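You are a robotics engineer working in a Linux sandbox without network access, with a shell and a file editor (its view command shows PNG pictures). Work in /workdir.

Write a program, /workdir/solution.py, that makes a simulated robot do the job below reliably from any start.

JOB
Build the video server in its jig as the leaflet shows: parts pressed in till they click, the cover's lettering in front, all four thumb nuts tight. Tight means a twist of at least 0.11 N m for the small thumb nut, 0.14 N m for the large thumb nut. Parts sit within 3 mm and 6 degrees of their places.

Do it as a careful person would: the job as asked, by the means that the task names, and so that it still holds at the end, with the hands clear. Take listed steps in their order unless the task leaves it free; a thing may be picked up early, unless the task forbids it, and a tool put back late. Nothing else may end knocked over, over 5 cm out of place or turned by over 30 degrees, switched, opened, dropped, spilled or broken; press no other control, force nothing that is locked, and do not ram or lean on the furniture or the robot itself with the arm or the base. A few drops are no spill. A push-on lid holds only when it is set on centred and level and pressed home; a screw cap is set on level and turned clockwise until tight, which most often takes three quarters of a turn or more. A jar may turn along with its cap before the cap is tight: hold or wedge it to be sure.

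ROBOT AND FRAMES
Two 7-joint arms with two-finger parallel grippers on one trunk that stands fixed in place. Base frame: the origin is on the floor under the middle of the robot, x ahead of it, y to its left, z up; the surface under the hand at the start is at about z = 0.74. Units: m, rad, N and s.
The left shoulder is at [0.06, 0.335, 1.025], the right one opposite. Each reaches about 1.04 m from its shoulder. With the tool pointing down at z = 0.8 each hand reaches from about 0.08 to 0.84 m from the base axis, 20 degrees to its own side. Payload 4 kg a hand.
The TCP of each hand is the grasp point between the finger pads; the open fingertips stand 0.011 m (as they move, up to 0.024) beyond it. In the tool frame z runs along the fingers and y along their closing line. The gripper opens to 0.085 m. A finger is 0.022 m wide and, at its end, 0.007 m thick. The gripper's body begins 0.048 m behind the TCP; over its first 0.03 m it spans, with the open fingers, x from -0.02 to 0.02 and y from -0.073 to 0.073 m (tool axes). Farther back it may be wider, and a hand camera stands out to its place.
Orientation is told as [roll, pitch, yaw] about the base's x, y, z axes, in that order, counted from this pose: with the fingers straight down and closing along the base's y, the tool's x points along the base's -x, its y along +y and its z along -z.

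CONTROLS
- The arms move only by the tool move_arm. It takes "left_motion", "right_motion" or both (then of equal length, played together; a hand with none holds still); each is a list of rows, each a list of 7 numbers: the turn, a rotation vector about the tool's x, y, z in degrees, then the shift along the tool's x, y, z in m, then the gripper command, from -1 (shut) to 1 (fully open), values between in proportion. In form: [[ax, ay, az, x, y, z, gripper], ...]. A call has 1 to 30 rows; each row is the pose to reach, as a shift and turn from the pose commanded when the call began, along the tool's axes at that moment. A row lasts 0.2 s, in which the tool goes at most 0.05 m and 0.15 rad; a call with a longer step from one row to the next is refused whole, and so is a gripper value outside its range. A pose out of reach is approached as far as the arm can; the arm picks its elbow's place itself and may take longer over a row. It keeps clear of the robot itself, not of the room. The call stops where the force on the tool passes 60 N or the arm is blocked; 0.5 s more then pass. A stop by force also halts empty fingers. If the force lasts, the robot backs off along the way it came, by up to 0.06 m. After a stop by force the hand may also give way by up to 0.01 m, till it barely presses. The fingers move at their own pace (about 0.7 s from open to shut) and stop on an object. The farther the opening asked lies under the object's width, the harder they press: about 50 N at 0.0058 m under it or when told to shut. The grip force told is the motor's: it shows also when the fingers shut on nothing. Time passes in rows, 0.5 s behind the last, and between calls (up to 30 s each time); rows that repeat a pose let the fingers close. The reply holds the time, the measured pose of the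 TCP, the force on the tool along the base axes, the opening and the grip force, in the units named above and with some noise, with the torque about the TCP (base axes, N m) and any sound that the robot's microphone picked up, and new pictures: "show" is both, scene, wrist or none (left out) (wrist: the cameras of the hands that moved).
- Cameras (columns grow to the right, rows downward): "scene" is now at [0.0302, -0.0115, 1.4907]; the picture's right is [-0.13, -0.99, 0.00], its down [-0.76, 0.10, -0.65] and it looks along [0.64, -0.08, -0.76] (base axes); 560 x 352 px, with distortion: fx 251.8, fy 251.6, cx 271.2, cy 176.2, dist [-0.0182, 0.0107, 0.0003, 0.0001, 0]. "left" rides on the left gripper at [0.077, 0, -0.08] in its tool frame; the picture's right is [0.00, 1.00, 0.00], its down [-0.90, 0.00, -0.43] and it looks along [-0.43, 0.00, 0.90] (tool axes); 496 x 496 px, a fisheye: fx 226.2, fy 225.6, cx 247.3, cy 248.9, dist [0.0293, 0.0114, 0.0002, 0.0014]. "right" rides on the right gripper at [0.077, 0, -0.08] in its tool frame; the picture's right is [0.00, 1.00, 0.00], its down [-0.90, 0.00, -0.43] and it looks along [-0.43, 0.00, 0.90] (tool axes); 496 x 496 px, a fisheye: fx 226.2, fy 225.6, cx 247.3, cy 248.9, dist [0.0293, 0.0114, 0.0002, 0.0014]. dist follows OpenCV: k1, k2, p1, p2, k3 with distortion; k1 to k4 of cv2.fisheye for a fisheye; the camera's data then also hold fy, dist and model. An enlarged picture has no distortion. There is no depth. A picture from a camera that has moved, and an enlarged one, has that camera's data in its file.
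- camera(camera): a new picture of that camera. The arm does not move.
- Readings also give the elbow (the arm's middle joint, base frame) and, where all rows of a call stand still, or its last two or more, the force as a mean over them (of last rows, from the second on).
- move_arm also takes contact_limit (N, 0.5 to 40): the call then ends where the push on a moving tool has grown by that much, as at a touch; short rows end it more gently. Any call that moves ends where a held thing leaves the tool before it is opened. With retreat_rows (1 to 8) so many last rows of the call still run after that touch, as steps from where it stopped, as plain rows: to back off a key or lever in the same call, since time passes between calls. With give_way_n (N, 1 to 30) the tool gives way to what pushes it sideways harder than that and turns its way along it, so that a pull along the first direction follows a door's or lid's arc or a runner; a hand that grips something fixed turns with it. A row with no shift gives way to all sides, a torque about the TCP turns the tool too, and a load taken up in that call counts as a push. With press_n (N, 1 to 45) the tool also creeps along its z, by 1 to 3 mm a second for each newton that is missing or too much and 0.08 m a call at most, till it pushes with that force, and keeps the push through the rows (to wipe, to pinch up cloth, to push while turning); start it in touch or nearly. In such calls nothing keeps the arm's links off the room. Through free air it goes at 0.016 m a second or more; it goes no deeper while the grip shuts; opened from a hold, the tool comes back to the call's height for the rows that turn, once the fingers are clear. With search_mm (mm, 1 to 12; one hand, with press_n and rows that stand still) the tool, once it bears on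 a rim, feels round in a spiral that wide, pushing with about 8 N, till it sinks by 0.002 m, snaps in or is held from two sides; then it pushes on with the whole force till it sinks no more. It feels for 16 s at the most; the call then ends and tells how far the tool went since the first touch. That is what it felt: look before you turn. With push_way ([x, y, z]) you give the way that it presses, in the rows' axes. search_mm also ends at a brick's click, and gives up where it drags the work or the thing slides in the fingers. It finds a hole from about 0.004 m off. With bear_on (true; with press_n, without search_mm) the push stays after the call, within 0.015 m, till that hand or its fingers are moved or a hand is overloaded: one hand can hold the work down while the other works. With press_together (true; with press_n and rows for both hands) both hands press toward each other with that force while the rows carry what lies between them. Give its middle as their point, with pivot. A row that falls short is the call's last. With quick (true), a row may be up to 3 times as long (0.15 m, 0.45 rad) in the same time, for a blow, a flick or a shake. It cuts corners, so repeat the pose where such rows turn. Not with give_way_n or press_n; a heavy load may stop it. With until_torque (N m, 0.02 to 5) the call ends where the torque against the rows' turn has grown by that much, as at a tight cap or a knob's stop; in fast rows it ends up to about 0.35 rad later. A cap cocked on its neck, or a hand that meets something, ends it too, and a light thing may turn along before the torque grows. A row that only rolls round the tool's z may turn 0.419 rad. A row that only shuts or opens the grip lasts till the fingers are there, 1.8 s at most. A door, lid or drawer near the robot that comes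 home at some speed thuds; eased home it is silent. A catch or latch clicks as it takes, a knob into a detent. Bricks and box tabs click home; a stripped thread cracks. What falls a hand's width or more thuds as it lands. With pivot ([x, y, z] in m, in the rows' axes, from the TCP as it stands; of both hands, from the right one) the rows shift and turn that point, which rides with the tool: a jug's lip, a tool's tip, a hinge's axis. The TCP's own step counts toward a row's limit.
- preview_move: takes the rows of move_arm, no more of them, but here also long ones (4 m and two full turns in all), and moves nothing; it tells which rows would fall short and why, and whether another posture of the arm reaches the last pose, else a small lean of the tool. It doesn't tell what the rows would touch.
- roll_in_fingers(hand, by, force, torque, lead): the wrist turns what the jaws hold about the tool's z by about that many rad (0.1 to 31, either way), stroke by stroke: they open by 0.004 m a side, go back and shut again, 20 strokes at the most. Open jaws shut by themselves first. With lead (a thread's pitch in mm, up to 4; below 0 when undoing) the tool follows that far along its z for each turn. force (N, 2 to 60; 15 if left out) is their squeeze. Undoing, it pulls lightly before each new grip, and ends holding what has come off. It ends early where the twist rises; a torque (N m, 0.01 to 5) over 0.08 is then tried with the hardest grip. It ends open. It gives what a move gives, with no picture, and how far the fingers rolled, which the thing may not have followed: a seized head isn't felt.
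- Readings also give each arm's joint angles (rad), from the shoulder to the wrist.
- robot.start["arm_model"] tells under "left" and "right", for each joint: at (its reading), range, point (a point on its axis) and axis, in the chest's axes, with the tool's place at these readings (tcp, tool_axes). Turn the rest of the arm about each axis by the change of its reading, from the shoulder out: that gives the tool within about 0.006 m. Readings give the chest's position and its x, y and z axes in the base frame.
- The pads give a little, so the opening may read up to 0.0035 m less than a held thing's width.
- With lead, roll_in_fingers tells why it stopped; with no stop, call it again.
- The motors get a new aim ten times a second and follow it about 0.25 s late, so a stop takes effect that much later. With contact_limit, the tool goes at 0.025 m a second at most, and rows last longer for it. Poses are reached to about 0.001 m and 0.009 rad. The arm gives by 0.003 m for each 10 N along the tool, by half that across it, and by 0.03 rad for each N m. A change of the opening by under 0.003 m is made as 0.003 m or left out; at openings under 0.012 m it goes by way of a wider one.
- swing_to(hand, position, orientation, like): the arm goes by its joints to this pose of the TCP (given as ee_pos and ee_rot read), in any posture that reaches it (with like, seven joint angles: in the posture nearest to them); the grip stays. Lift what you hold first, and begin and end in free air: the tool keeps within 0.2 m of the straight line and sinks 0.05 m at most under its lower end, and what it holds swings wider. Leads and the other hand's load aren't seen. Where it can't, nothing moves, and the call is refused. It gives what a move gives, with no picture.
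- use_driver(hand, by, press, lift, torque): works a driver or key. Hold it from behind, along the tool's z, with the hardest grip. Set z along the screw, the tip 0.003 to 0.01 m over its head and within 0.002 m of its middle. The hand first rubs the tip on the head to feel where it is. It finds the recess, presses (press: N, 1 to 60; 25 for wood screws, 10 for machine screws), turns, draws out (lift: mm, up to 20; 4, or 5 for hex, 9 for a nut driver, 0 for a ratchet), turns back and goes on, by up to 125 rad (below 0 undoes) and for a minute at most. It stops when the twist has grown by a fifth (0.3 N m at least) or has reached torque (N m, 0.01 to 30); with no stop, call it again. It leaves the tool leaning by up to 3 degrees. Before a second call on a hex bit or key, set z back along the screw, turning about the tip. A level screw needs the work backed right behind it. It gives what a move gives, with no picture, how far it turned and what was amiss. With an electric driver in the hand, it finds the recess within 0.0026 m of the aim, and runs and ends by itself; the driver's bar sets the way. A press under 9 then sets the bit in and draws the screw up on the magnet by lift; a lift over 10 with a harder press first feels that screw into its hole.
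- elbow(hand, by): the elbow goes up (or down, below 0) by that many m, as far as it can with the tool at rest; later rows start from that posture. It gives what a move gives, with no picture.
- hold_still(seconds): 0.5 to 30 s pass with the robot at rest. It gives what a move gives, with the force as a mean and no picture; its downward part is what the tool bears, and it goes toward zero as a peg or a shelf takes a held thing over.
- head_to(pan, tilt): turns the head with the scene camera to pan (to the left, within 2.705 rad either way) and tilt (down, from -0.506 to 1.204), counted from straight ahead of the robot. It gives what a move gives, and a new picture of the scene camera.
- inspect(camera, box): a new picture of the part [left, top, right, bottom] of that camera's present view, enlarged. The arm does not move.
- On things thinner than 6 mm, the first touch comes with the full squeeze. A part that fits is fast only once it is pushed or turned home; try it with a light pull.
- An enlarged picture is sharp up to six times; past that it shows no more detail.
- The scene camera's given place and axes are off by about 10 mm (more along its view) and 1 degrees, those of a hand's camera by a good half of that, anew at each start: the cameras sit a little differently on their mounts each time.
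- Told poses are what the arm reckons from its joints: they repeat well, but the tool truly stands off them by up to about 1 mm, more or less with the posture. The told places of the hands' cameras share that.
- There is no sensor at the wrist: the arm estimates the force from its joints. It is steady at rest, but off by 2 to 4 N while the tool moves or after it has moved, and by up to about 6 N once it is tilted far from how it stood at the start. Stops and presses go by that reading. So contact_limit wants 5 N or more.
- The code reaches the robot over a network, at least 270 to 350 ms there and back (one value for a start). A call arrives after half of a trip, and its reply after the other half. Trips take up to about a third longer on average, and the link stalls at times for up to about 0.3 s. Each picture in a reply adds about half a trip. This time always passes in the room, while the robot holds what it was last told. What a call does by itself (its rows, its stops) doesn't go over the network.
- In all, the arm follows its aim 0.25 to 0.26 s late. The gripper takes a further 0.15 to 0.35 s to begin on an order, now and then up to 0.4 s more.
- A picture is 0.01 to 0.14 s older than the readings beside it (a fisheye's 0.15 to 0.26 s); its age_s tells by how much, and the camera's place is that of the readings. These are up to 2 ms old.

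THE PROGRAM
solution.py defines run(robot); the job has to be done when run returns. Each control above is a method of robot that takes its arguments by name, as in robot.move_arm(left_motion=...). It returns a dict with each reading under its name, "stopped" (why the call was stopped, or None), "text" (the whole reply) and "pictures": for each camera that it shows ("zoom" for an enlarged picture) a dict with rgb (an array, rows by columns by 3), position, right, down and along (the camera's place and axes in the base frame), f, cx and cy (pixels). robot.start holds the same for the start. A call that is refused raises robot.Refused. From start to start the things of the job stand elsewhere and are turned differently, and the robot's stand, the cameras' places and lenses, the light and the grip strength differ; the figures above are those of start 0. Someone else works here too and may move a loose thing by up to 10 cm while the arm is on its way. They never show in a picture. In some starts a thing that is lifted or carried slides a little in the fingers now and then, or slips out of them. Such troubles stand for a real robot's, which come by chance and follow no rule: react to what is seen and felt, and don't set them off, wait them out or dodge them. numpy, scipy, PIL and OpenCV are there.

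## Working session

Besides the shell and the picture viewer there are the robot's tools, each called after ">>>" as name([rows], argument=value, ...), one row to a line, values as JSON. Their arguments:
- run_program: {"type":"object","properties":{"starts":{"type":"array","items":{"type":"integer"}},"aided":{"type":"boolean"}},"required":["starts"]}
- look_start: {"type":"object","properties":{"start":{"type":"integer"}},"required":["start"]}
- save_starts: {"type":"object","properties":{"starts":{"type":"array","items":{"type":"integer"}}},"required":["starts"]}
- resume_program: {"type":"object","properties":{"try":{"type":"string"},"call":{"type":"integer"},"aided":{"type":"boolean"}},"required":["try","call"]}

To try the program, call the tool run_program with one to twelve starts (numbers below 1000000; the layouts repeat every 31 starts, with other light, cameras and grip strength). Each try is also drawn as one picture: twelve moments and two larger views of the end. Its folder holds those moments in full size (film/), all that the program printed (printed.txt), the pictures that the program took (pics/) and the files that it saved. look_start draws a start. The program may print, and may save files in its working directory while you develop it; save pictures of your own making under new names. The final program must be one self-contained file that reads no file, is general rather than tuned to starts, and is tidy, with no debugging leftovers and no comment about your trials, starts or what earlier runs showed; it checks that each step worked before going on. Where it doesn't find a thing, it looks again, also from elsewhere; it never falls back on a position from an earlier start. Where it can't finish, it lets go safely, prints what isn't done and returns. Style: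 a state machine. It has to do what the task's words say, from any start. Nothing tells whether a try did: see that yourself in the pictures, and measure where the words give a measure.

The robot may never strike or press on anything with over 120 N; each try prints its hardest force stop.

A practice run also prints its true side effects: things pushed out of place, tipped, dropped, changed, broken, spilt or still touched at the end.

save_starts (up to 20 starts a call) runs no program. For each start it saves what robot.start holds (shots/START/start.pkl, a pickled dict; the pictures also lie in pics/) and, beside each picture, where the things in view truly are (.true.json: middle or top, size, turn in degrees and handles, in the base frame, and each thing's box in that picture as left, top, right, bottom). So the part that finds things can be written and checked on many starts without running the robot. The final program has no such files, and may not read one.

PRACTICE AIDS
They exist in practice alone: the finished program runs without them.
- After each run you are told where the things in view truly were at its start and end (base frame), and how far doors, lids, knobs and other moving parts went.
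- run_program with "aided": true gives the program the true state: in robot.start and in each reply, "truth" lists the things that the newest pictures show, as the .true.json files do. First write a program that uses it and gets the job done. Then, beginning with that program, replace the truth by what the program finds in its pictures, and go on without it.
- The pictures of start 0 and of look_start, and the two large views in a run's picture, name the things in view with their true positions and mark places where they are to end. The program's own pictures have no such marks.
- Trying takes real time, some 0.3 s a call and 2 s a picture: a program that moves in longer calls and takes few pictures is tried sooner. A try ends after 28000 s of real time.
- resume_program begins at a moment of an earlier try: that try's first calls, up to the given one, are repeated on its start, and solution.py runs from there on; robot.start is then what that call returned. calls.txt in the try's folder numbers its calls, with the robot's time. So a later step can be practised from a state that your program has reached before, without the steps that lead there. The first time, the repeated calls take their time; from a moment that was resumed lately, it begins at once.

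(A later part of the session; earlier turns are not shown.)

```bash
cd /workdir; cat src/p_job.py
```

```text
# ---------------------------------------------------------------- the job

THREAD, PITCH = 5 * MM, 0.8 * MM
SHORTEST_STROKE = 0.8
HOVER = 20 * MM
PLAINEST_FIRST = ([COVER], [BOARD], [CAGE], [DISK], [POWER], [CARD], [FAN], [SINK], [MEMORY], [LARGE_NUT, SMALL_NUT])
SURVEY_SPOTS = ((10, 170), (160, 90), (160, 290), (0, 310))
OUTER_SPOTS = ((0, 0), (-170, 90), (-170, 290), (-30, 460), (140, 460))
SAFE_HEIGHTS, CARRYING_HEIGHTS = (0.13, 0.17, 0.09, 0.06), (0.03, 0.05, 0.07, 0.1, 0.13, 0.17)
LIKELY, SURE, PLAIN = 0.52, 0.66, 0.8
MOST_SETBACKS = 14
# The order in which ways to the seat are sought: how often the part is set down, and the most that a move may cost.
USUAL_TIERS = ((0, 6), (1, 6), (0, 7.5), (1, 7.5), (2, 7.5), (3, 7.5))
DARING_TIERS = ((0, 12), (1, 12), (2, 12), (0, 15), (1, 15), (3, 12))


class Part:
    """One part of the kit and its seat in the chassis.

    Coming down, it first meets the server at entry above the seat, and is surely in its guide below catch.
    It is fast once it has clicked or has been tightened, and seated once that has been checked by eye."""

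    def __init__(self, kind, x, y, z, entry, catch, clicks=True, twist=None):
        self.kind, self.seat, self.entry, self.catch = kind, spot(x, y, z), entry * MM, catch * MM
        self.clicks, self.twist = clicks and not twist, twist
        self.pose = self.last_place = None
        self.fast = self.seated = self.worked = False
        self.setbacks = self.vain_presses = 0
        self.failures = []

    def solid(self):
        return self.kind.solid.at(self.pose)

    def centre(self):
        return apply(self.pose, self.kind.middle)

    def accept(self, merit, T, least_merit):
        """Takes a find as the part's pose if it has merit enough, and tells so; else the pose is unknown.

        Less merit will do for a find at the very place where the part was thought to be."""
        if T is not None:
            if merit > SURE or self.last_place is None:
                self.last_place = apply(T, self.kind.middle)
            if self.pose is not None and self.kind.apart(T, self.pose)[0] < 3 * MM:
                least_merit = LIKELY
        self.pose = T if merit > least_merit else None
        return self.pose is not None


def leaflet():
    return ([Part(BOARD, 0, 35, 10, 12, 2.5, clicks=False)]
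            + [Part(SMALL_NUT, x, y, 11.6, 10.4, 6.1, twist=0.11) for x, y in STUDS[::-1]]
            + [Part(POWER, 8, 76, 11.6, 4.9, 3.7), Part(CARD, -8, -8, 11.6, 6.6, 5.3),
               Part(MEMORY, -42, 21, 11.6, 6.5, 4.8), Part(SINK, -4, 35, 13.5, 4.5, 2.6),
               Part(FAN, -4, 35, 33.5, 5, 3.2), Part(CAGE, 0, -63, 3.6, 5.4, 3.2),
               Part(DISK, 0, -78, 7.7, 26, 5), Part(DISK, 0, -48, 7.7, 26, 5),
               Part(COVER, 0, 0, 3.3, 95, 2.5, clicks=False)]
            + [Part(LARGE_NUT, x, y, 89, 9, 6.1, twist=0.14) for x, y in POSTS])


def patch(centre, radius):
    """Points that mark out a level round patch."""
    return centre + radius * np.array([[1, 0, 0], [-1, 0, 0], [0, 1, 0], [0, -1, 0], [0, 0, 0]])


class Job:
    """The state machine. Each state returns the next one, or raises Trouble, which leads to recover()."""

    def __init__(self, robot):
        self.robot = robot
        self.hands = [Hand(robot, 'right'), Hand(robot, 'left')]
        self.hand = self.hands[0]
        self.parts = leaflet()
        self.grasps = functools.lru_cache(None)(Grasps)
        self.kit = self.part = self.move = None
        self.false_starts, self.stale = 0, False

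    def run(self):
        state = self.set_up
        while state:
            try:
                state = state()
            except (Trouble, ValueError, self.robot.Refused) as trouble:
                state = self.after(trouble, state)

    def after(self, trouble, state):
        """Counts a setback, and tells in which state to go on."""
        print('Trouble:', trouble)
        if state == self.finish:
            return None
        if self.part is None:
            self.false_starts += 1
            return self.set_up if self.false_starts < 4 else self.finish
        self.part.setbacks += 1
        self.stale |= isinstance(trouble, Bump) or self.part.setbacks % 4 == 0
        return self.recover if self.part.setbacks <= MOST_SETBACKS else self.finish

    # what is known

    def server(self):
        return join([CHASSIS.solid] + [part.kind.solid.at(part.seat) for part in self.parts if part.seated])

    def surroundings(self, without=None):
        loose = [part.solid() for part in self.parts
                 if part.pose is not None and not part.seated and part is not without]
        return join([FIXTURES.at(self.kit)] + loose)

    def scene(self, without=None):
        return self.surroundings(without) + self.server().at(self.kit)

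    def on_kit(self, x, y):
        return apply(self.kit, np.array([x, y, 0]) * MM)

    def in_seat(self, part):
        """Whether the part stands in its seat or in the guide to it."""
        seat = self.kit @ part.seat
        shift = part.centre() - apply(seat, part.kind.middle)
        angle = math.acos(min(1.0, part.pose[2, 2])) if part.twist else part.kind.apart(part.pose, seat)[1]
        height = 2.8 * MM if part.fast else part.catch + MM
        return np.linalg.norm(shift[:2]) < 2.8 * MM and -3 * MM < shift[2] < height and angle < 0.1

    def holding(self):
        width = self.move.width
        return self.hand.load is not None and self.hand.opening > max(0.3 * width, width - 4.5 * MM)

    def first_move(self, source, stops, limit, failures=()):
        """The first Move of a way from the source to the seat on which the part is set down so often; or None."""
        part = self.part
        grasps, scene, thread = self.grasps(part.kind), self.scene(part), THREAD if part.twist else 0.0
        if not stops:
            seats = [Target(shifted(T, thread * UP), part.entry - thread + HOVER, coaxial=part.twist is not None)
                     for T in part.kind.alike(self.kit @ part.seat)]
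            return plan_move(self.hands, grasps, source, seats, scene, limit, failures)
        for places in places_aside(part.kind, source, self.kit, scene)[:3 if source is part.pose else 2]:
            for _ in range(3):
                move = plan_move(self.hands, grasps, source, places, scene, limit, failures)
                if move is None:
                    break
                if self.first_move(move.target.pose, stops - 1, limit):
                    return move
                places = [place for place in places if part.kind.apart(place.pose, move.target.pose)[1] > 0.7]
        return None

    # getting about and looking

    def travel(self, hand, goal):
        """Brings this hand to the goal, the other one out of the way first."""
        if hand is not self.hand:
            self.go(self.hand.rest)
            self.hand = hand
        self.go(goal)

    def go(self, goal):
        """Moves the hand to the goal. If its wrist is bent backward, or a joint runs out, it unwinds on the way."""
        hand = self.hand
        scene = self.scene(self.part if hand.load else None)
        all_known = not self.stale and all(part.pose is not None for part in self.parts)
        heights = CARRYING_HEIGHTS if hand.load and all_known else SAFE_HEIGHTS
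        for unwind in (hand.reading('joint angles')[5] < 0 and not hand.load, True):
            if unwind:
                hand.unwind()
            path = hand.route(goal, scene, self.kit[2, 3] + np.array(heights))
            if path is None:
                raise Trouble('there is no clear way for the hand')
            if hand.follow(path):
                return
            if hand.reply['stopped'] or np.linalg.norm(hand.force) > 20:
                raise Bump(f'the hand did not get through: {hand.reply["stopped"] or "something is in its way"}')
        raise Trouble('the hand does not reach its goal')

    def views_of(self, centre, radius, distance, slant, count=1):
        """Pictures of a patch by the nearer hand, each from another side."""
        hand = min(self.hands, key=lambda hand: np.linalg.norm(centre - hand.kinematics.shoulder))
        points, views = patch(centre, radius), []
        for _ in range(count):
            vantage = hand.vantage(points, distance, slant, self.scene(self.part), views)
            if vantage is not None:
                self.travel(hand, vantage)
                views.append(hand.look(points, 0.0))
        return views

    def best_find(self, part, views, thorough):
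        """The merit and the pose of what is most like the part in these views."""
        twins = [other.pose for other in self.parts
                 if other.kind is part.kind and other is not part and other.pose is not None]
        expected = [self.kit @ part.seat] * thorough if part.pose is None else [part.pose]
        finds = Finder(views, part.kind, self.scene(part), twins).find(expected, thorough)
        note('recognise', part, finds)
        return (finds[0][0], finds[0][2]) if finds else (0.0, None)

    def look_closely(self, part):
        """Whether two close views bear out where the part is thought to be."""
        radius = part.kind.radius
        views = self.views_of(part.centre(), 1.1 * radius + 0.025, max(0.18, 0.12 + 1.7 * radius), 0.45, 2)
        return part.accept(*self.best_find(part, views, thorough=True), SURE)

    def seek(self, part):
        """Whether the part is found round its last place, or farther and farther off."""
        last = self.kit[:3, 3] if part.last_place is None else part.last_place
        spots = {(x, side * y) for x, y in SURVEY_SPOTS + OUTER_SPOTS for side in (1, -1)}
        for place in [last] + sorted((self.on_kit(*xy) for xy in spots), key=lambda at: np.linalg.norm(at - last)):
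            views = self.views_of(place, 0.12 + 0.5 * part.kind.radius, 0.3, 0.35, 2)
            if part.accept(*self.best_find(part, views, thorough=True), LIKELY) and self.look_closely(part):
                return True
        return False

    def feel_floor(self, kit):
        """The level of the chassis as the fingertips feel it. After a touch they stand a little over its floor."""
        hand, floor = self.hand, 2 * CHASSIS.solid.half[0, 2] + 0.5 * MM
        hand.asked = 0.0
        touch = kit @ pose([0, -0.055, floor + tip_depth(0)], tool_rotation(-math.pi / 2))
        self.go(shifted(touch, 8 * MM * UP))
        hand.move(shifted(touch, -8 * MM * UP), step=MM, contact_limit=6)
        touched, level = hand.reply['stopped'], hand.pose[2, 3] - tip_depth(0) - floor
        note('touch', level, hand.force)
        hand.move(shifted(touch, 20 * MM * UP))
        hand.asked = FULL_OPENING
        return level if touched else None

    def measure_in_hand(self, view):
        """Finds where the part sits in the fingers, farther afield if it seems to have slid."""
        part, move, scene = self.part, self.move, self.scene(self.part)
        tips = view.tool @ pose([0, 0, tip_depth(move.width) - 5 * MM])
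        expected = view.tool @ move.in_hand
        share, T = fit([view], part.kind.solid, expected, scene, 3 * MM, HELD, tips)
        if share < 0.85 * move.share:
            slides = [shifted(expected, slide * MM * way) for way in (UP, tips[:3, 0]) for slide in (-8, -4, 4)]
            slides += [tips @ spin(angle, ON_Y) @ inverse(tips) @ expected for angle in (-0.25, -0.1, 0, 0.1, 0.25)]
            slid = max((fit([view], part.kind.solid, U, scene, 4 * MM, SLID, tips) for U in slides), key=lambda f: f[0])
            note('slid', share, slid[0], offset(slid[1], expected) * 1000)
            if slid[0] > share + 0.1:
                T = slid[1]
        note('in hand', part, share, T, expected)
        move.in_hand = inverse(view.tool) @ T
        self.hand.load = part.kind.solid.at(move.in_hand)

    def measure_server(self, view, pivot, *held):
        """Finds the server afresh, since the kit can slide on the table. Returns how it has moved."""
        server, others = self.server(), join([self.surroundings(self.part), *held])
        share, kit = fit([view], server, self.kit, others, 3 * MM, IN_JIG, pivot)
        snapped = snap([Evidence(view, others + view.hand)], server, self.kit, 14 * MM, 0.04)[1]
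        if gap(snapped @ inverse(self.kit) @ pivot, kit @ inverse(self.kit) @ pivot)[0] > 2.5 * MM:
            slid = fit([view], server, snapped, others, 3 * MM, IN_JIG, pivot)
            note('server slid', share, slid[0], offset(slid[1], kit) * 1000)
            if slid[0] > share + 0.07:
                share, kit = slid
        note('server', share, kit)
        moved = kit @ inverse(self.kit) if share > 0.35 else np.eye(4)
        self.kit = moved @ self.kit
        return moved

    def straddle(self, start, opening):
        """Brings the open fingers to both sides of a nut, from above unless they are there already."""
        hand = self.hand
        hand.asked = opening
        if hand.opening < opening - 3 * MM or hand.pose[2, 3] > start[2, 3] + 4 * MM:
            hand.set_opening(opening)
            hand.rise(max(0.0, (start - hand.pose)[2, 3] + 12 * MM))
            hand.settle(shifted(start, 12 * MM * UP))
            if not hand.move(shifted(start, MM * UP), step=3 * MM, contact_limit=8):
                raise Trouble(f'the fingers met something beside the {self.part.kind.name}')
        hand.settle(start)

    def release(self, play, rise):
        hand = self.hand
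        hand.set_opening(min(FULL_OPENING, self.move.width + 2 * play))
        hand.load = self.move = None
        hand.rise(rise, 0.015)

    def let_go(self):
        """Gives up the move, setting down first whatever the hand holds."""
        hand = self.hand
        if self.move is not None and self.move.hand is hand:
            for _ in range(12):
                if not self.holding() or hand.put_down(40 * MM):
                    break
            self.release(4 * MM, 30 * MM)
        self.move = None

    # states

    def set_up(self):
        for hand in self.hands:
            hand.move(hand.rest)
            hand.posture = hand.reading('joint angles')
        reply = self.robot.head_to(pan=-0.12 + 0.2 * math.sin(2 * self.false_starts), tilt=0.87)
        self.kit = find_kit(reply['pictures']['scene'])
        note('kit', self.kit)
        if self.kit is None:
            raise Trouble('the kit is not in view')
        return self.tune_cameras

    def tune_cameras(self):
        for hand in self.hands:
            views, hand.bias = [], np.zeros(3)
            for goal in tuning_poses(hand, self.kit):
                self.travel(hand, goal)
                views.append(hand.look(apply(self.kit, patch(np.zeros(3), 0.125) * [0.7, 1, 1]), 0.02))
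            hand.cast = np.median([colour_cast(view, paints_seen(view, self.scene() + view.hand), 'mat')
                                   for view in views], 0)
            for view in views:
                view.cast = hand.cast
            _, kit, share = tune(views, hand.told_mount, self.kit)
            note('tuned', hand.name, kit, share)
            if share < 0.5:
                raise Trouble('the chassis is not where it seemed to be')
            hand.mount, kit, _ = tune(views, hand.told_mount, kit, self.feel_floor(kit))
            note('tuned', hand.name, kit)
            if hand is self.hands[0]:
                self.kit = kit
            hand.bias = (self.kit - kit)[:3, 3]
            hand.aim = hand.pose
        return self.survey

    def survey(self):
        """Finds all loose parts. Of kinds that look alike, the better find is taken first. What leaves a doubt is
        looked at from close by."""
        sides = self.hand.kinematics.side * np.array([1, -1])
        views = [view for side in sides for x, y in SURVEY_SPOTS
                 for view in self.views_of(self.on_kit(x, side * y), 0.13, 0.31, 0.3)]
        wanted = [part for part in self.parts if not part.seated and (part is not self.part or part.pose is None)]
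        self.stale = False
        for kinds in PLAINEST_FIRST:
            while rivals := {part.kind: part for part in wanted if part.kind in kinds}:
                finds = [(*self.best_find(part, views, thorough=False), part) for part in rivals.values()]
                merit, T, part = max(finds, key=lambda find: find[0])
                wanted.remove(part)
                if not (part.accept(merit, T, LIKELY) and (merit > PLAIN or self.look_closely(part))):
                    self.seek(part)
        return self.choose

    def choose(self):
        self.part = next((part for part in self.parts if not part.seated), None)
        return self.locate if self.part else self.finish

    def locate(self):
        """Measures the part from close by."""
        part = self.part
        if part.setbacks > MOST_SETBACKS:
            return self.finish
        if self.stale:
            return self.survey
        if part.pose is None:
            return self.search
        if not self.look_closely(part):
            raise Trouble(f'the {part.kind.name} is not where it was')
        return self.judge

    def search(self):
        """A part that is nowhere to be seen may have been taken for another one, so that all are then found anew."""
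        if self.seek(self.part):
            return self.judge
        for part in self.parts:
            part.pose = part.pose if part.seated else None
        self.part.setbacks += 2
        self.stale = True
        raise Trouble(f'the {self.part.kind.name} is nowhere to be seen')

    def judge(self):
        """A part that stands in its seat only has to be made fast, unless it will not go down from there."""
        part = self.part
        if self.in_seat(part) and part.vain_presses < 2:
            return self.secure
        part.fast, part.vain_presses = False, 0
        return self.plan

    def plan(self):
        """Chooses a grasp that takes the part to its seat, or to the first of as few places on the way as may be."""
        part = self.part
        tiers = USUAL_TIERS * (part.setbacks < 8) + DARING_TIERS
        moves = (self.first_move(part.pose, stops, limit, part.failures) for stops, limit in tiers)
        self.move = next(filter(None, moves), None)
        note('plan', part, self.move)
        if self.move is None:
            raise Trouble(f'there is no way to hold the {part.kind.name}')
        return self.grip

    def grip(self):
        part, move, hand = self.part, self.move, self.move.hand
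        scene, at = self.scene(part), part.pose @ move.pick
        openings = [min(FULL_OPENING, move.width + 2 * play * MM) for play in (10, 7, 4)]
        hand.asked = next((o for o in openings if gripper(o).at(at).clearance(scene) > 4 * MM), openings[-1])
        corners = part.solid().corners()
        rise = corners[:, 2].max() - gripper(hand.asked).at(at).corners()[:, 2].min() + 12 * MM
        self.travel(hand, hand.kinematics.within_reach(shifted(at, rise * UP)))
        if hidden_share(apply(hand.pose, hand.mount[:3, 3]), corners, scene) < 0.6:
            view = hand.look(corners, 0.2)
            move.share, T = fit([view], part.kind.solid, part.pose, scene, 3 * MM, LYING)
            note('pregrasp', part, move.share, T, view)
            if move.share < 0.27 or part.kind.apart(T, part.pose)[0] > 4 * MM:
                raise Trouble(f'the {part.kind.name} has moved')
            part.pose, at = T, T @ move.pick
        graze = 0.8 * MM * (gripper(move.width).at(at).clearance(scene) < MM)
        path = hand.path([shifted(at, rise * UP), shifted(at, -graze * UP)], 4 * MM)
        hand.follow([hand.kinematics.within_reach(T) for T in path], contact_limit=8)
        if gap(hand.pose, at)[0] > 3 * MM:
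            raise Bump(f'the fingers met something on their way to the {part.kind.name}')
        hand.set_opening(0.0)
        note('gripped', part, hand.opening, move.width, hand.reading('grasp_force'))
        move.in_hand = shifted(move.in_hand, (at - hand.pose)[:3, 3] @ at[:3, :3] * [1, 0, 1])
        hand.load = part.kind.solid.at(move.in_hand)
        if not self.holding() or hand.opening > move.width + 2.5 * MM:
            hand.load = None
            raise Trouble(f'the fingers missed the {part.kind.name}')
        pull = min(40, 18 + 8 * len(part.failures))
        if not hand.move(hand.kinematics.within_reach(shifted(at, 12 * MM * UP)), step=4 * MM, contact_limit=pull):
            if self.holding():
                hand.move(at)
                hand.load = None
            raise Trouble(f'the {part.kind.name} did not come up')
        return self.align

    def align(self):
        """Carries the part over its target, and measures both in one picture."""
        part, move, hand, target = self.part, self.move, self.hand, self.move.target
        self.go(hand.kinematics.within_reach(shifted(target.pose @ inverse(move.in_hand), target.rise * UP)))
        solids = hand.load.at(hand.pose) + part.kind.solid.at(target.pose)
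        view = hand.look(np.r_[solids.corners(), patch(target.pose[:3, 3], 0.04)], 0.05)
        self.measure_in_hand(view)
        if target.aside:
            return self.set_aside
        target.pose = self.measure_server(view, target.pose, hand.load.at(view.tool)) @ target.pose
        return self.insert

    def lower(self, free):
        """Lowers the part toward its target till it touches, slowly from this height on. Returns the tool's goal."""
        hand, target = self.hand, self.move.target
        home = target.pose @ inverse(self.move.in_hand)
        hand.settle(shifted(home, max(free + 8 * MM, (hand.pose - home)[2, 3] - 12 * MM) * UP))
        for _ in range(1 + target.aside):
            if (hand.pose - home)[2, 3] > 4 * MM:
                hand.move(shifted(home, -6 * MM * UP), step=2.5 * MM, contact_limit=7)
        note('down', self.part, offset(hand.pose, home))
        if not self.holding():
            raise Trouble(f'the {self.part.kind.name} left the fingers')
        return home

    def set_aside(self):
        part, target = self.part, self.move.target
        home = self.lower(0.0)
        shift = (self.hand.pose - home)[:3, 3]
        if shift[2] > 7 * MM:
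            raise Bump(f'something lies where the {part.kind.name} was to be set down')
        part.pose = shifted(target.pose, shift * [1, 1, 0])
        part.setbacks += 1
        self.release(6 * MM, 45 * MM)
        return self.locate

    def insert(self):
        """Lowers the part into its guide, feeling round if it meets the rim, and presses it as the grip allows."""
        part, hand, target = self.part, self.hand, self.move.target
        hand.clicked = False
        home = self.lower(target.rise - HOVER)
        level = home[2, 3] - (THREAD if part.twist else 0.0)
        first = height = hand.pose[2, 3] - level
        guided = height < part.catch
        if not guided:
            hand.push(12, 3, search_mm=2.5 + 1.5 * min(1, self.move.setbacks + part.setbacks))
            note('searched', part, offset(hand.pose, home))
            height = hand.pose[2, 3] - level
            guided = height < part.catch + (MM if hand.reply['stopped'] or first - height > MM else 0.0)
            foot = hand.pose @ self.move.in_hand
            hand.ease_off(nudged(foot, np.r_[0, 0, 0, swing_between(foot[:3, 2], UP)]) @ inverse(self.move.in_hand))
        hold = min(45, hand.reading('grasp_force'))
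        if part.clicks and height < part.catch + 2 * MM:
            hand.click_in([force for force in (14, 24, 34) if force < hold - 4] + [hold])
            part.fast = hand.clicked
        elif not part.twist:
            part.fast = height < part.catch
        if not (guided or part.fast):
            raise Trouble(f'the {part.kind.name} does not go into its place')
        part.pose, part.worked = target.pose, False
        self.release(2.5 * MM, 25 * MM)
        return self.check

    def check(self):
        """A look at the part in its seat. If that leaves a doubt, it is measured afresh."""
        part = self.part
        view = self.hand.look(np.r_[part.solid().corners(), patch(part.centre(), 0.04)], 0.05)
        share, T = fit([view], part.kind.solid, part.pose, self.scene(part), 3 * MM, GUIDED)
        note('check', part, share, T, view)
        part.pose = T
        if share < 0.45 or not self.in_seat(part):
            raise Trouble(f'the {part.kind.name} does not seem to be in its place')
        return self.secure

    def secure(self):
        part = self.part
        if part.fast:
            part.seated, part.pose = True, self.kit @ part.seat
            return self.choose
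        return self.screw if part.twist else self.press

    def press(self):
        """Pushes the part home with the shut fingertips."""
        part, hand = self.part, self.hand
        touch = thumb_pose(hand, part, self.scene(part))
        if touch is None:
            raise Trouble(f'there is no room to press the {part.kind.name}')
        hand.asked, hand.clicked = 0.0, False
        self.go(shifted(touch, 14 * MM * UP))
        hand.settle(shifted(touch, 6 * MM * UP))
        hand.move(shifted(touch, -8 * MM * UP), step=2 * MM, contact_limit=6)
        note('down', part, offset(hand.pose, touch))
        hand.click_in((15, 27, 37, 45, 45) if part.clicks else (20,))
        height = (hand.pose - touch + part.pose - self.kit @ part.seat)[2, 3]
        hand.rise(35 * MM, 0.015)
        part.fast = hand.clicked or height < 1.5 * MM and (part.worked or not part.clicks)
        part.pose, part.worked = shifted(part.pose, (self.kit @ part.seat - part.pose)[2, 3] * UP), True
        if not part.fast:
            part.vain_presses += 1
            raise Trouble(f'the {part.kind.name} did not click')
        return self.check

    def screw(self):
        """Runs the nut down with a light grip, turns it till the twist stops the fingers twice running, and
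        finishes with two strokes of the hardest grip, in which the fingers slip round it."""
        part, hand = self.part, self.hand
        width, whole = 2 * part.kind.grips[0][1].half[0, 1], 2 * math.pi * THREAD / PITCH
        part.pose = pose(np.r_[part.pose[:2, 3], (self.kit @ part.seat)[2, 3]])
        start, angle = free_turn(hand, part.pose, part.kind, self.scene(part))
        note('stroke', start, angle)
        if angle < SHORTEST_STROKE:
            raise Trouble(f'there is no room to turn the {part.kind.name}')
        wide = hand.asked = width + 6 * MM
        self.go(shifted(start, 16 * MM * UP))
        self.straddle(start, wide)
        if not part.worked:
            part.worked, count = True, math.ceil((whole - 3) / angle)
            for _ in range(count):
                hand.stroke(start, (whole - 3) / count, width - 2.5 * MM, wide)
                note('turned', offset(hand.pose, start)[:3] * 1000, hand.force)
                if hand.reply['stopped']:
                    break
        stops = misses = 0
        for _ in range(math.ceil(whole / min(angle, 2.5))):
            hand.call(self.robot.roll_in_fingers, hand=hand.name, by=min(angle, 2.5), lead=PITCH / MM,
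                      torque=2 * part.twist)
            note('rolled', part, offset(hand.pose, start))
            stops, misses = (stops + 1) * ('twist' in str(hand.reply['stopped'])), misses + (hand.opening < width)
            part.fast = stops > 1 and hand.reply['fingers rolled'] < 0.9
            self.straddle(shifted(start, -0.4 * MM * misses * UP), wide)
            if part.fast or misses > 2 or stops > 3:
                break
        for _ in range(2 * part.fast):
            note('closing')
            hand.stroke(hand.aim, SHORTEST_STROKE, 0.0, wide, step=0.11)
        note('closing')
        hand.rise(25 * MM, 0.015)
        if not part.fast:
            raise Trouble(f'the {part.kind.name} did not get tight')
        return self.check

    def recover(self):
        """A part still held is tried again, then put back; one that is lost is looked for under the hand."""
        part, move, hand = self.part, self.move, self.hand
        if move is not None and self.holding():
            move.setbacks += 1
            hand.rise(15 * MM)
            if move.setbacks == 2 or self.stale:
                part.failures.append((hand, part.pose @ move.pick))
                move.target = Target(part.pose, 25 * MM, aside=True)
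            if move.setbacks < 4:
                return self.align
        elif move is not None and hand.load is None:
            part.failures.append((move.hand, part.pose @ move.pick))
        if hand.load is not None:
            part.pose, part.last_place = None, np.r_[hand.pose[:2, 3], self.kit[2, 3]]
        self.let_go()
        for view in self.views_of(self.kit[:3, 3], 0.125, 0.28, 0.3):
            self.measure_server(view, self.kit)
        return self.locate

    def finish(self):
        undone = [part.kind.name for part in self.parts if not part.seated]
        print('Not done: ' + ', '.join(undone) if undone else 'The server is built.')
        self.let_go()
        if self.kit is not None:
            self.go(self.hand.rest)


def run(robot):
    Job(robot).run()
```

```bash
cd /workdir; cat src/l_plan.py src/m_hand.py
```

```text
# ---------------------------------------------------------------- choosing grasps

PAD_HALF_WIDTH = 11 * MM
SKEWS = np.array([0, 0.07, -0.07, 0.14, -0.14])
SPARE_SPOTS = [(x, y) for x in (-190, -140, -30, 10, 70, 120) for y in range(-300, 301, 50)]


class Grasps:
    """The ways to hold one kind of part: poses of the tool in the part's frame, with their widths and costs.

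    Each can be picked with the tool a little askew, at a higher cost: the part then turns into the shutting pads.
    A card held edgewise can swing in the fingers, so that it is better carried that way than pressed in."""

    def __init__(self, kind):
        turned = kind.alike(np.eye(4))[:max(1, kind.turns // 2)]
        found = [(T @ tool @ side, width, bite, cost, block.half.min() < 0.9 * MM) for axis, block in kind.grips
                 for tool, width, bite, cost in self._on(kind, axis, block.centre[0], block.half[0])
                 for T in (turned if axis < 2 else turned[:1]) for side in (spin(0), spin(math.pi))]
        self.tools, self.widths, bites, costs, self.edgewise = (np.array(column) for column in zip(*found))
        tips = np.array([pose(UP * tip_depth(width)) for width in self.widths])
        self.picks = np.array([self.tools @ tips @ spin(skew, ON_X) @ inverse(tips) for skew in SKEWS])
        skews = np.abs(SKEWS)[:, None]
        bites = np.maximum(bites - skews * self.widths / 2, 0.1 * MM)
        self.costs = costs + 3 * MM / bites + 20 * skews

    @staticmethod
    def _on(kind, axis, centre, half):
        """The cost grows as the patch under the pads gets smaller, or farther from their middle or the part's."""
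        closing, width = np.eye(3)[axis], 2 * half[axis]
        others = [k for k in range(3) if k != axis]
        face = np.zeros((900, 3))
        face[:, others] = pixel_grid(-half[others], half[others], 30)
        jaws = gripper(width + 6 * MM)
        for angle in np.radians(np.arange(0, 360, 7.5)):
            z = turn(closing * angle) @ np.eye(3)[others[1]]
            x = np.cross(closing, z)
            along, across = face @ z, face @ x
            step = max(4 * MM, across.max() / 5)
            count = np.clip(round(across.max() / step), 2, 4)
            for slide in np.arange(-count, count + 1) * step:
                under = np.abs(across - slide) < PAD_HALF_WIDTH
                for bite in np.array([2.3, 3.5, 5, 7, 9, 13, 20]) * MM:
                    depth = along[under].min() + bite
                    patch = face[under & (along < depth)]
                    tool = pose(centre + slide * x + (depth - tip_depth(width)) * z, np.c_[x, closing, z])
                    spread, aside = np.linalg.norm(patch.std(0)) + 1e-6, (patch.mean(0) @ x - slide) / PAD_HALF_WIDTH
                    lever = np.linalg.norm((centre + patch.mean(0) - kind.middle)[:2])
                    if bite < np.ptp(along) + 4 * MM and jaws.at(tool).clearance(kind.solid, 2 * MM) > MM:
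                        yield tool, width, bite, 2 * MM / spread + aside ** 2 + lever / 0.04


class Move:
    """One part's way from where it lies to a target, in one hand. The pick is the tool's pose in the part's frame."""

    def __init__(self, hand, pick, in_hand, width, target):
        self.hand, self.pick, self.in_hand, self.width, self.target = hand, pick, in_hand, width, target
        self.share, self.setbacks = 0.0, 0


class Target:
    """A pose for a part, in the server or set aside, and from how high above it the part comes straight down."""

    def __init__(self, T, rise, aside=False, cost=0.0, coaxial=False):
        self.pose, self.rise, self.aside, self.cost, self.coaxial = T, rise, aside, cost, coaxial


def strain(hand, tools, rise, easy_tilt):
    """The cost of reaching each of these poses and the one above it."""
    tilt = np.arccos(np.clip(-tools[:, 2, 2], -1, 1))
    cost = np.full(len(tools), np.inf)
    usable = tilt < 1.35 * easy_tilt
    above = tools[usable].copy()
    above[:, 2, 3] += rise
    margin = np.minimum(hand.kinematics.margin(tools[usable]), hand.kinematics.margin(above))
    cost[usable] = np.where(margin > 0, 0.5 * (1 - margin) ** 2 + (tilt[usable] / easy_tilt) ** 2, np.inf)
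    return cost


def hidden_share(eye, points, scene):
    return (scene.cast(eye, unit(points - eye))[0] < np.linalg.norm(points - eye, axis=1) - 0.015).mean()


def flips(T):
    """How many quarter turns a part at this pose is from standing upright."""
    return round(math.acos(np.clip(T[2, 2], -1, 1)) / (math.pi / 2))


def places_aside(kind, source, kit, scene):
    """Three lists of targets on free ground near by: nearer to upright, on another side, and lying as before."""
    spots = []
    for x, y in SPARE_SPOTS:
        place = apply(kit, np.array([x, y, 0]) * MM)
        ground = ground_under(scene, place, kind.radius + 15 * MM)[:, 2]
        if np.ptp(ground) < MM and abs(ground[0] - place[2]) < 10 * MM:
            spots.append((np.linalg.norm(place - source[:3, 3]), np.r_[place[:2], ground[0]]))
    lists = [], [], []
    for up in np.r_[kind.rests, -kind.rests[kind.rests[:, 2] == 0]]:
        lies = [laid(kind, up, yaw) for yaw in np.arange(12) * math.pi / 6]
        gain = flips(source) - flips(lies[0])
        places = [(distance, pose(place) @ T) for distance, place in sorted(spots, key=lambda spot: spot[0])[:3]
                  for T in lies]
        if kind.holder is not None and up[2] == 1:
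            places = [(0.0, T) for T in kind.alike(kit @ kind.holder)
                      if kind.solid.at(shifted(T, MM * UP)).clearance(scene) > 0]
        if gain >= 0:
            lists[0 if gain else 1 + int(up @ source[2, :3] > 0.7)].extend(
                Target(T, 25 * MM, True, distance) for distance, T in places)
    return lists


def free_turn(hand, nut, kind, scene):
    """A long clockwise stroke on a nut at this pose, with a deep bite if there is room: first pose and angle."""
    width, step = 2 * kind.grips[0][1].half[0, 1], 0.05
    jaws = gripper(width) + gripper(width + 7 * MM)
    for bite in (7.5 * MM, 3.9 * MM):
        above = pose(nut[:3, 3] + UP * (kind.size[2] - bite + tip_depth(width)), TOOL_DOWN)
        tools = np.array([above @ spin(angle) for angle in np.arange(0, 4 * math.pi, step)])
        (length, last), run = (0, 0), 0
        for index, margin in enumerate(hand.kinematics.margin(tools)):
            run = run + 1 if margin > 0.3 and jaws.at(tools[index]).clearance(scene, 3 * MM) > 0.3 * MM else 0
            length, last = max((length, last), (run, index))
        angle = min(4.9, (length - 5) * step)
        if angle > 1.5:
            break
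    return tools[last] @ spin(-((length - 1) * step + angle) / 2), angle


def thumb_pose(hand, part, scene):
    """Where the shut fingertips bear on the middle of a part, their seam across its length; or None."""
    middle = part.centre()
    top = np.r_[middle[:2], ground_under(part.solid(), middle, 2 * MM)[:, 2].max() + tip_depth(0)]
    length = part.pose[:3, part.kind.size[:2].argmax()]
    tools = np.array([pose(top, tool_rotation(yaw)) for yaw in np.arange(24) * math.pi / 12])
    rooms = np.array([gripper(0.0).at(shifted(tool, -4 * MM * UP)).clearance(scene, 8 * MM) for tool in tools])
    costs = (strain(hand, tools, 0.02, 1.0) + np.abs(tools[:, :3, 0] @ length) + 3 * MM / np.maximum(rooms, 1e-6)
             + 0.05 * np.abs(hand.kinematics.joints(tools)[2][:, 1] - hand.reading('joint angles')[6]))
    return tools[costs.argmin()] if costs.min() < 5 else None


def tightness(tool, width, play, most_lift, scene):
    """The cost of little room round the jaws. The fingertips may graze the ground, or let a part go just over it."""
    jaws = gripper(width) + gripper(width + 2 * play)
    for lift in np.arange(0, most_lift + MM, 2 * MM):
        room = jaws.at(shifted(tool, lift * UP)).clearance(scene, 8 * MM)
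        if room > 1.2 * MM:
            return 1.2 * MM / room + 0.8 * math.sqrt(lift / (2 * MM))
        if room + most_lift - lift < 1.2 * MM:
            break
    return np.inf


def plan_move(hands, grasps, source, targets, scene, limit, failures=()):
    """The cheapest Move under the limit that is in reach and clear of the scene at both ends, or None.

    It costs more to pick in a way that has failed before."""
    options, picks, picking = [], source @ grasps.picks, {}
    for hand in hands:
        picking[hand] = grasps.costs + [strain(hand, skewed, 12 * MM, 0.8) for skewed in picks]
        for failed_hand, failed_pick in failures:
            picking[hand] += (failed_hand is hand) * ((picks[0, :, :3, :3] * failed_pick[:3, :3]).sum((1, 2)) > 2.7)
        usable = np.nonzero(picking[hand].min(0) < limit)[0]
        tools, easiest = grasps.tools[usable], picking[hand][:, usable].min(0)
        for target in targets:
            placing = strain(hand, target.pose @ tools, target.rise, 0.95 if target.aside else 0.45)
            placing += grasps.edgewise[usable] * (1 if target.aside else 7.5)
            placing += target.cost + 0.03 * gap(source, target.pose)[1]
            if target.coaxial:
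                placing[(tools[:, 2, 2] > -0.9999) | (np.abs(tools[:, :2, 3]).max(1) > 0.1 * MM)] = np.inf
            options += [(*entry, hand, target) for entry in zip(easiest + placing, placing, usable) if entry[0] < limit]

    @functools.lru_cache(None)
    def best_pick(hand, index):
        """The whole cost of picking with this grasp, and the skew at which it is least."""
        best = np.inf, 0
        for skew, cost in enumerate(picking[hand][:, index]):
            if cost < min(limit, best[0]):
                cost += tightness(picks[skew, index], grasps.widths[index], 4 * MM, 2 * MM, scene)
                best = min(best, (cost, skew))
        if best[0] == np.inf:
            return best
        eye = apply(picks[best[1], index], hand.mount[:3, 3]) + 0.025 * UP
        return best[0] + 0.6 * hidden_share(eye, source[None, :3, 3] + 0.01 * UP, scene), best[1]

    best, least = None, limit
    for bound, placing, index, hand, target in sorted(options, key=lambda option: option[0]):
        if bound + 0.3 >= least:
            break
        tool, width, (cost, skew) = grasps.tools[index], grasps.widths[index], best_pick(hand, index)
        if cost + placing < least:
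            cost += placing + tightness(target.pose @ tool, width, 3 * MM, 6 * MM * target.aside, scene)
            if cost < least:
                best, least = Move(hand, grasps.picks[skew, index], inverse(tool), width, target), cost
    note('cost', least)
    return best


# ---------------------------------------------------------------- a hand and its camera

FULL_OPENING = 0.085
SIGHT = np.array([-math.sin(0.27), 0.0, math.cos(0.27)])


class Trouble(Exception):
    """A step did not work out; the state machine decides where to go on."""


class Bump(Trouble):
    """The hand has met something unforeseen, so that other things may not be where they were thought to be."""


class Hand:
    def __init__(self, robot, name):
        self.robot, self.name = robot, name
        self.kinematics = Kinematics(robot.start, name)
        self.reply = robot.start
        self.lens = robot.start['pictures'][name]
        self.bias, self.cast = np.zeros(3), np.ones(3)
        self.told_mount = inverse(self.pose) @ camera_pose(self.lens)
        self.mount, self.aim = self.told_mount, self.pose
        self.asked, self.posture = FULL_OPENING, self.reading('joint angles')
        self.load, self.clicked = None, False
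        self.rest = self.kinematics.rest

    def reading(self, name):
        return self.reply[f'{self.name}_{name}']

    @property
    def pose(self):
        rotation = Rotation.from_euler('xyz', self.reading('ee_rot')).as_matrix()
        return pose(self.reading('ee_pos') + self.bias, rotation @ TOOL_DOWN)

    @property
    def opening(self):
        return self.reading('width')

    @property
    def force(self):
        return np.array(self.reply.get(self.name + '_mean force', self.reading('wrist_force')))

    def body(self):
        """The hand and what it holds, in the tool's frame."""
        return gripper(self.opening) if self.load is None else gripper(self.opening) + self.load

    def send(self, poses, openings=None, **options):
        """One call of move_arm through these poses. Its rows count from the aim, which is kept track of here."""
        home, openings = inverse(self.aim), openings or [self.asked] * len(poses)
        rows = [np.r_[np.degrees(turn_of(home @ T)), (home @ T)[:3, 3], np.clip(2 * opening / FULL_OPENING - 1, -1, 1)]
                for T, opening in zip(poses, openings)]
        self.asked = openings[-1]
        self.call(self.robot.move_arm, **{self.name + '_motion': np.round(rows, 6).tolist()}, **options)
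        if not self.reply['stopped'] and 'press_n' not in options and gap(self.pose, poses[-1])[0] < 0.9 * MM:
            self.aim = nudged(poses[-1], 0.35 * offset(self.pose, poses[-1]))

    def call(self, control, **arguments):
        self.reply = control(**arguments)
        self.aim = self.pose
        self.clicked |= any(sound in str(self.reply.get('heard')) for sound in ('snap', 'click'))

    def path(self, goals, step=0.04, swing=0.11):
        """Poses along straight lines through the goals, turning the way that the last joint has room for."""
        poses, start, roll = [], self.aim, self.reading('joint angles')[6]
        for goal in goals:
            (yaw0, lean0), (yaw1, lean1) = yaw_and_lean(start), yaw_and_lean(goal)
            yaw, shift = wrap(yaw1 - yaw0), goal[:3, 3] - start[:3, 3]
            if gap(start, goal)[1] > 0.2:
                wanted = self.kinematics.roll_sense * (roll - self.kinematics.roll(goal))
                yaw += 2 * math.pi * round((wanted - yaw) / (2 * math.pi))
            count = max(1, math.ceil(np.linalg.norm(shift) / step),
                        math.ceil(math.hypot(yaw, np.linalg.norm(lean1 - lean0)) / swing))
            poses += [pose(start[:3, 3] + s * shift, tool_rotation(yaw0 + s * yaw, lean0 + s * (lean1 - lean0)))
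                      for s in np.arange(1, count + 1) / count]
            start, roll = goal, self.kinematics.roll(goal)
        return poses

    def follow(self, path, **options):
        """Returns False if the tool was stopped or fell short."""
        while path:
            count = math.ceil(len(path) / math.ceil(len(path) / 30))
            self.send(path[:count], **options)
            distance, angle = gap(self.pose, path[count - 1])
            if self.reply['stopped'] or distance > 0.007 or angle > 0.025:
                return False
            path = path[count:]
        return True

    def move(self, goal, step=0.04, **options):
        return self.follow(self.path([goal], step), **options)

    def rise(self, height, step=5 * MM):
        return self.move(self.kinematics.within_reach(shifted(self.pose, height * UP)), step)

    def put_down(self, depth):
        """Sinks by this much at the most, and tells whether it has touched."""
        self.move(shifted(self.pose, -depth * UP), step=5 * MM, contact_limit=6)
        return bool(self.reply['stopped'])

    def route(self, goal, scene, levels):
        """A path to the goal that keeps clear of the scene, over the first of these levels that will do; or None.

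        A load is carried at the first level for as much of the way as may be."""
        start, body = self.aim, self.body()
        ends = [(T, min(0.015, body.at(T).clearance(scene))) for T in (start, goal)]
        strict = not self.kinematics.cramped(start)

        def over(T, level, inward=0.0):
            hanging = T[2, 3] - body.at(T).corners()[:, 2].min()
            toward = unit((self.kinematics.shoulder - T[:3, 3]) * [1, 1, 0])
            return shifted(T, inward * toward + UP * max(0.0, level + hanging - T[2, 3]))

        def clear(T):
            needed = min(room + 0.15 * np.linalg.norm((T - end)[:2, 3]) for end, room in ends)
            return (body.at(T).clearance(scene, 0.016) > min(0.012, needed - 0.3 * abs(needed) - 0.3 * MM)
                    and not (strict and self.kinematics.cramped(T)))

        def ways():
            if gap(start, goal)[0] < 0.05:
                yield [goal]
            low = over(start, levels[0])
            across = self.path([low, shifted(goal, (low - goal)[2, 3] * UP)], 0.01)[len(self.path([low], 0.01)):]
            for level in levels:
                for share in (0.8, 0.6, 0.4, 0.2) if self.load and level > levels[0] else ():
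                    bend = over(across[int(share * len(across))], levels[0])
                    yield [low, bend, over(bend, level), over(goal, level), goal]
                for inward in (0.0, 0.06, 0.12, -0.06):
                    yield [over(start, level, inward), over(goal, level, inward), goal]

        for way in ways():
            path = [self.kinematics.within_reach(T) for T in self.path(way, 0.01, 0.03)]
            if all(gap(T, before)[1] < 0.13 and clear(T) for before, T in zip([start] + path, path)):
                return thinned(start, path, max(levels))
        return None

    def settle(self, goal):
        """A short move, made again while the tool stands off its goal, as it does after a touch."""
        for _ in range(3):
            self.move(goal, 0.01)
            if gap(self.pose, goal)[0] < 0.7 * MM:
                break

    def swing(self, goal, like):
        """Goes to the goal by the joints, in the posture nearest to like."""
        orientation = Rotation.from_matrix(goal[:3, :3] @ TOOL_DOWN).as_euler('xyz')
        self.call(self.robot.swing_to, hand=self.name, position=(goal[:3, 3] - self.bias).tolist(),
                  orientation=orientation.tolist(), like=list(like))

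    def unwind(self):
        """Rises and swings back to rest, into the posture for which the reach is reckoned."""
        self.rise(max(0.0, (self.rest - self.pose)[2, 3]), 0.04)
        self.swing(self.rest, self.posture)

    def push(self, force, rows=5, **options):
        """Presses straight down. The aim leans toward the shoulder, since the arm gives the other way under load."""
        way = unit(0.2 * unit((self.kinematics.shoulder - self.aim[:3, 3]) * [1, 1, 0]) - UP)
        self.send([self.aim] * rows, press_n=force, push_way=(way @ self.aim[:3, :3]).tolist(), **options)

    def ease_off(self, goal):
        """A press leaves the commanded pose deep in the work. This brings it back to a goal at the tool."""
        try:
            self.swing(goal, self.reading('joint angles'))
        except self.robot.Refused:
            self.push(3, 12)

    def click_in(self, forces):
        """Presses harder and harder till something has clicked or slides, then eases off."""
        start = self.pose
        for force in forces:
            self.push(force)
            note('pressed', self, force, offset(self.pose, start))
            if self.clicked or (start - self.pose)[2, 3] > 7 * MM:
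                break
        self.ease_off(self.pose)
        note('pressed', self, 0, offset(self.pose, start))

    def stroke(self, start, angle, tight, wide, step=0.41):
        """Shuts the fingers at the start, rolls by the angle, opens them and rolls back."""
        rolls = [start @ spin(a) for a in np.linspace(0, angle, math.ceil(abs(angle) / step) + 1)]
        self.send(rolls + rolls[::-1], [tight] * len(rolls) + [wide] * len(rolls))

    def set_opening(self, opening):
        self.send([self.aim], [opening])

    def vantage(self, points, distance, slant, scene, earlier=()):
        """The best pose from which to look at these points, from another side than the earlier views; or None."""
        centre, body = points.mean(0), self.body()
        leans = [np.zeros(3)] + [size * np.array([math.cos(a), math.sin(a), 0])
                                 for size in (0.25, 0.5) for a in np.arange(8) * math.pi / 4]
        turns = [tool_rotation(yaw, lean) for yaw in np.arange(12) * math.pi / 6 for lean in leans]
        tools = np.array([pose(centre - R @ (self.mount[:3, 3] + distance * SIGHT), R) for R in turns])
        sights, margins = tools[:, :3, :3] @ SIGHT, self.kinematics.margin(tools)
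        costs = ((np.arccos(-sights[:, 2]) - slant) / 0.2) ** 2 + (1 - margins) - 3 * tools[:, 2, 2]
        costs += 0.2 * np.abs(self.kinematics.joints(tools)[2][:, 1] - self.reading('joint angles')[6])
        for view in earlier:
            costs += 3 * np.exp(-np.square(sights - unit(centre - view.pose[:3, 3])).sum(1) / 0.3)
        best, least = None, np.inf
        for index in np.argsort(costs):
            if costs[index] < least and margins[index] > 0.1 and body.at(tools[index]).clearance(scene) > 0.02:
                cost = costs[index] + 6 * hidden_share(apply(tools[index], self.mount[:3, 3]), points, scene)
                if cost < least:
                    best, least = tools[index], cost
        return best

    def look(self, points, border=0.1):
        """An enlarged picture of the part of the camera's view in which these points lie."""
        self.call(self.robot.hold_still, seconds=0.5)
        local = apply(inverse(self.pose @ self.mount), points)
        radius = np.hypot(local[:, 0], local[:, 1]) + 1e-9
        angle = np.minimum(np.arctan2(radius, local[:, 2]), 0.95)
        angle = angle * np.polyval([*self.lens['dist'][::-1], 1.0], angle ** 2)
        pixels = self.lens['f'] * local[:, :2] * (angle / radius)[:, None] + [self.lens['cx'], self.lens['cy']]
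        middle = (pixels.min(0) + pixels.max(0)) / 2
        size = self.lens['rgb'].shape[0]
        half = int(np.clip(np.ptp(pixels, axis=0).max() * (0.5 + border), 42, 0.36 * size))
        u, v = np.clip(middle, half + 0.08 * size, 0.92 * size - half).astype(int).tolist()
        data = self.robot.inspect(camera=self.name, box=[u - half, v - half, u + half, v + half])['pictures']['zoom']
        tool = pose(self.pose[:3, 3], (camera_pose(data) @ inverse(self.told_mount))[:3, :3])
        return View(data, tool @ self.mount, tool, gripper(self.opening).at(tool), self.cast)


def thinned(start, path, ceiling):
    """As few poses of a dense path as make rows of an allowed length and keep its corners.

    Under the ceiling the tool sinks slowly, so that it is stopped in time if something has been moved into its way."""
    kept, anchor = [], start
    for T, following in zip(path, path[1:]):
        distance, angle = gap(following, anchor)
        aside = np.linalg.norm(np.cross((T - anchor)[:3, 3], unit((following - anchor)[:3, 3])))
        sinking = following[2, 3] < min(ceiling, anchor[2, 3] - 0.011)
        if distance > 0.045 or angle > 0.135 or aside > MM or sinking:
            kept.append(T)
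            anchor = T
    return kept + path[-1:]
```

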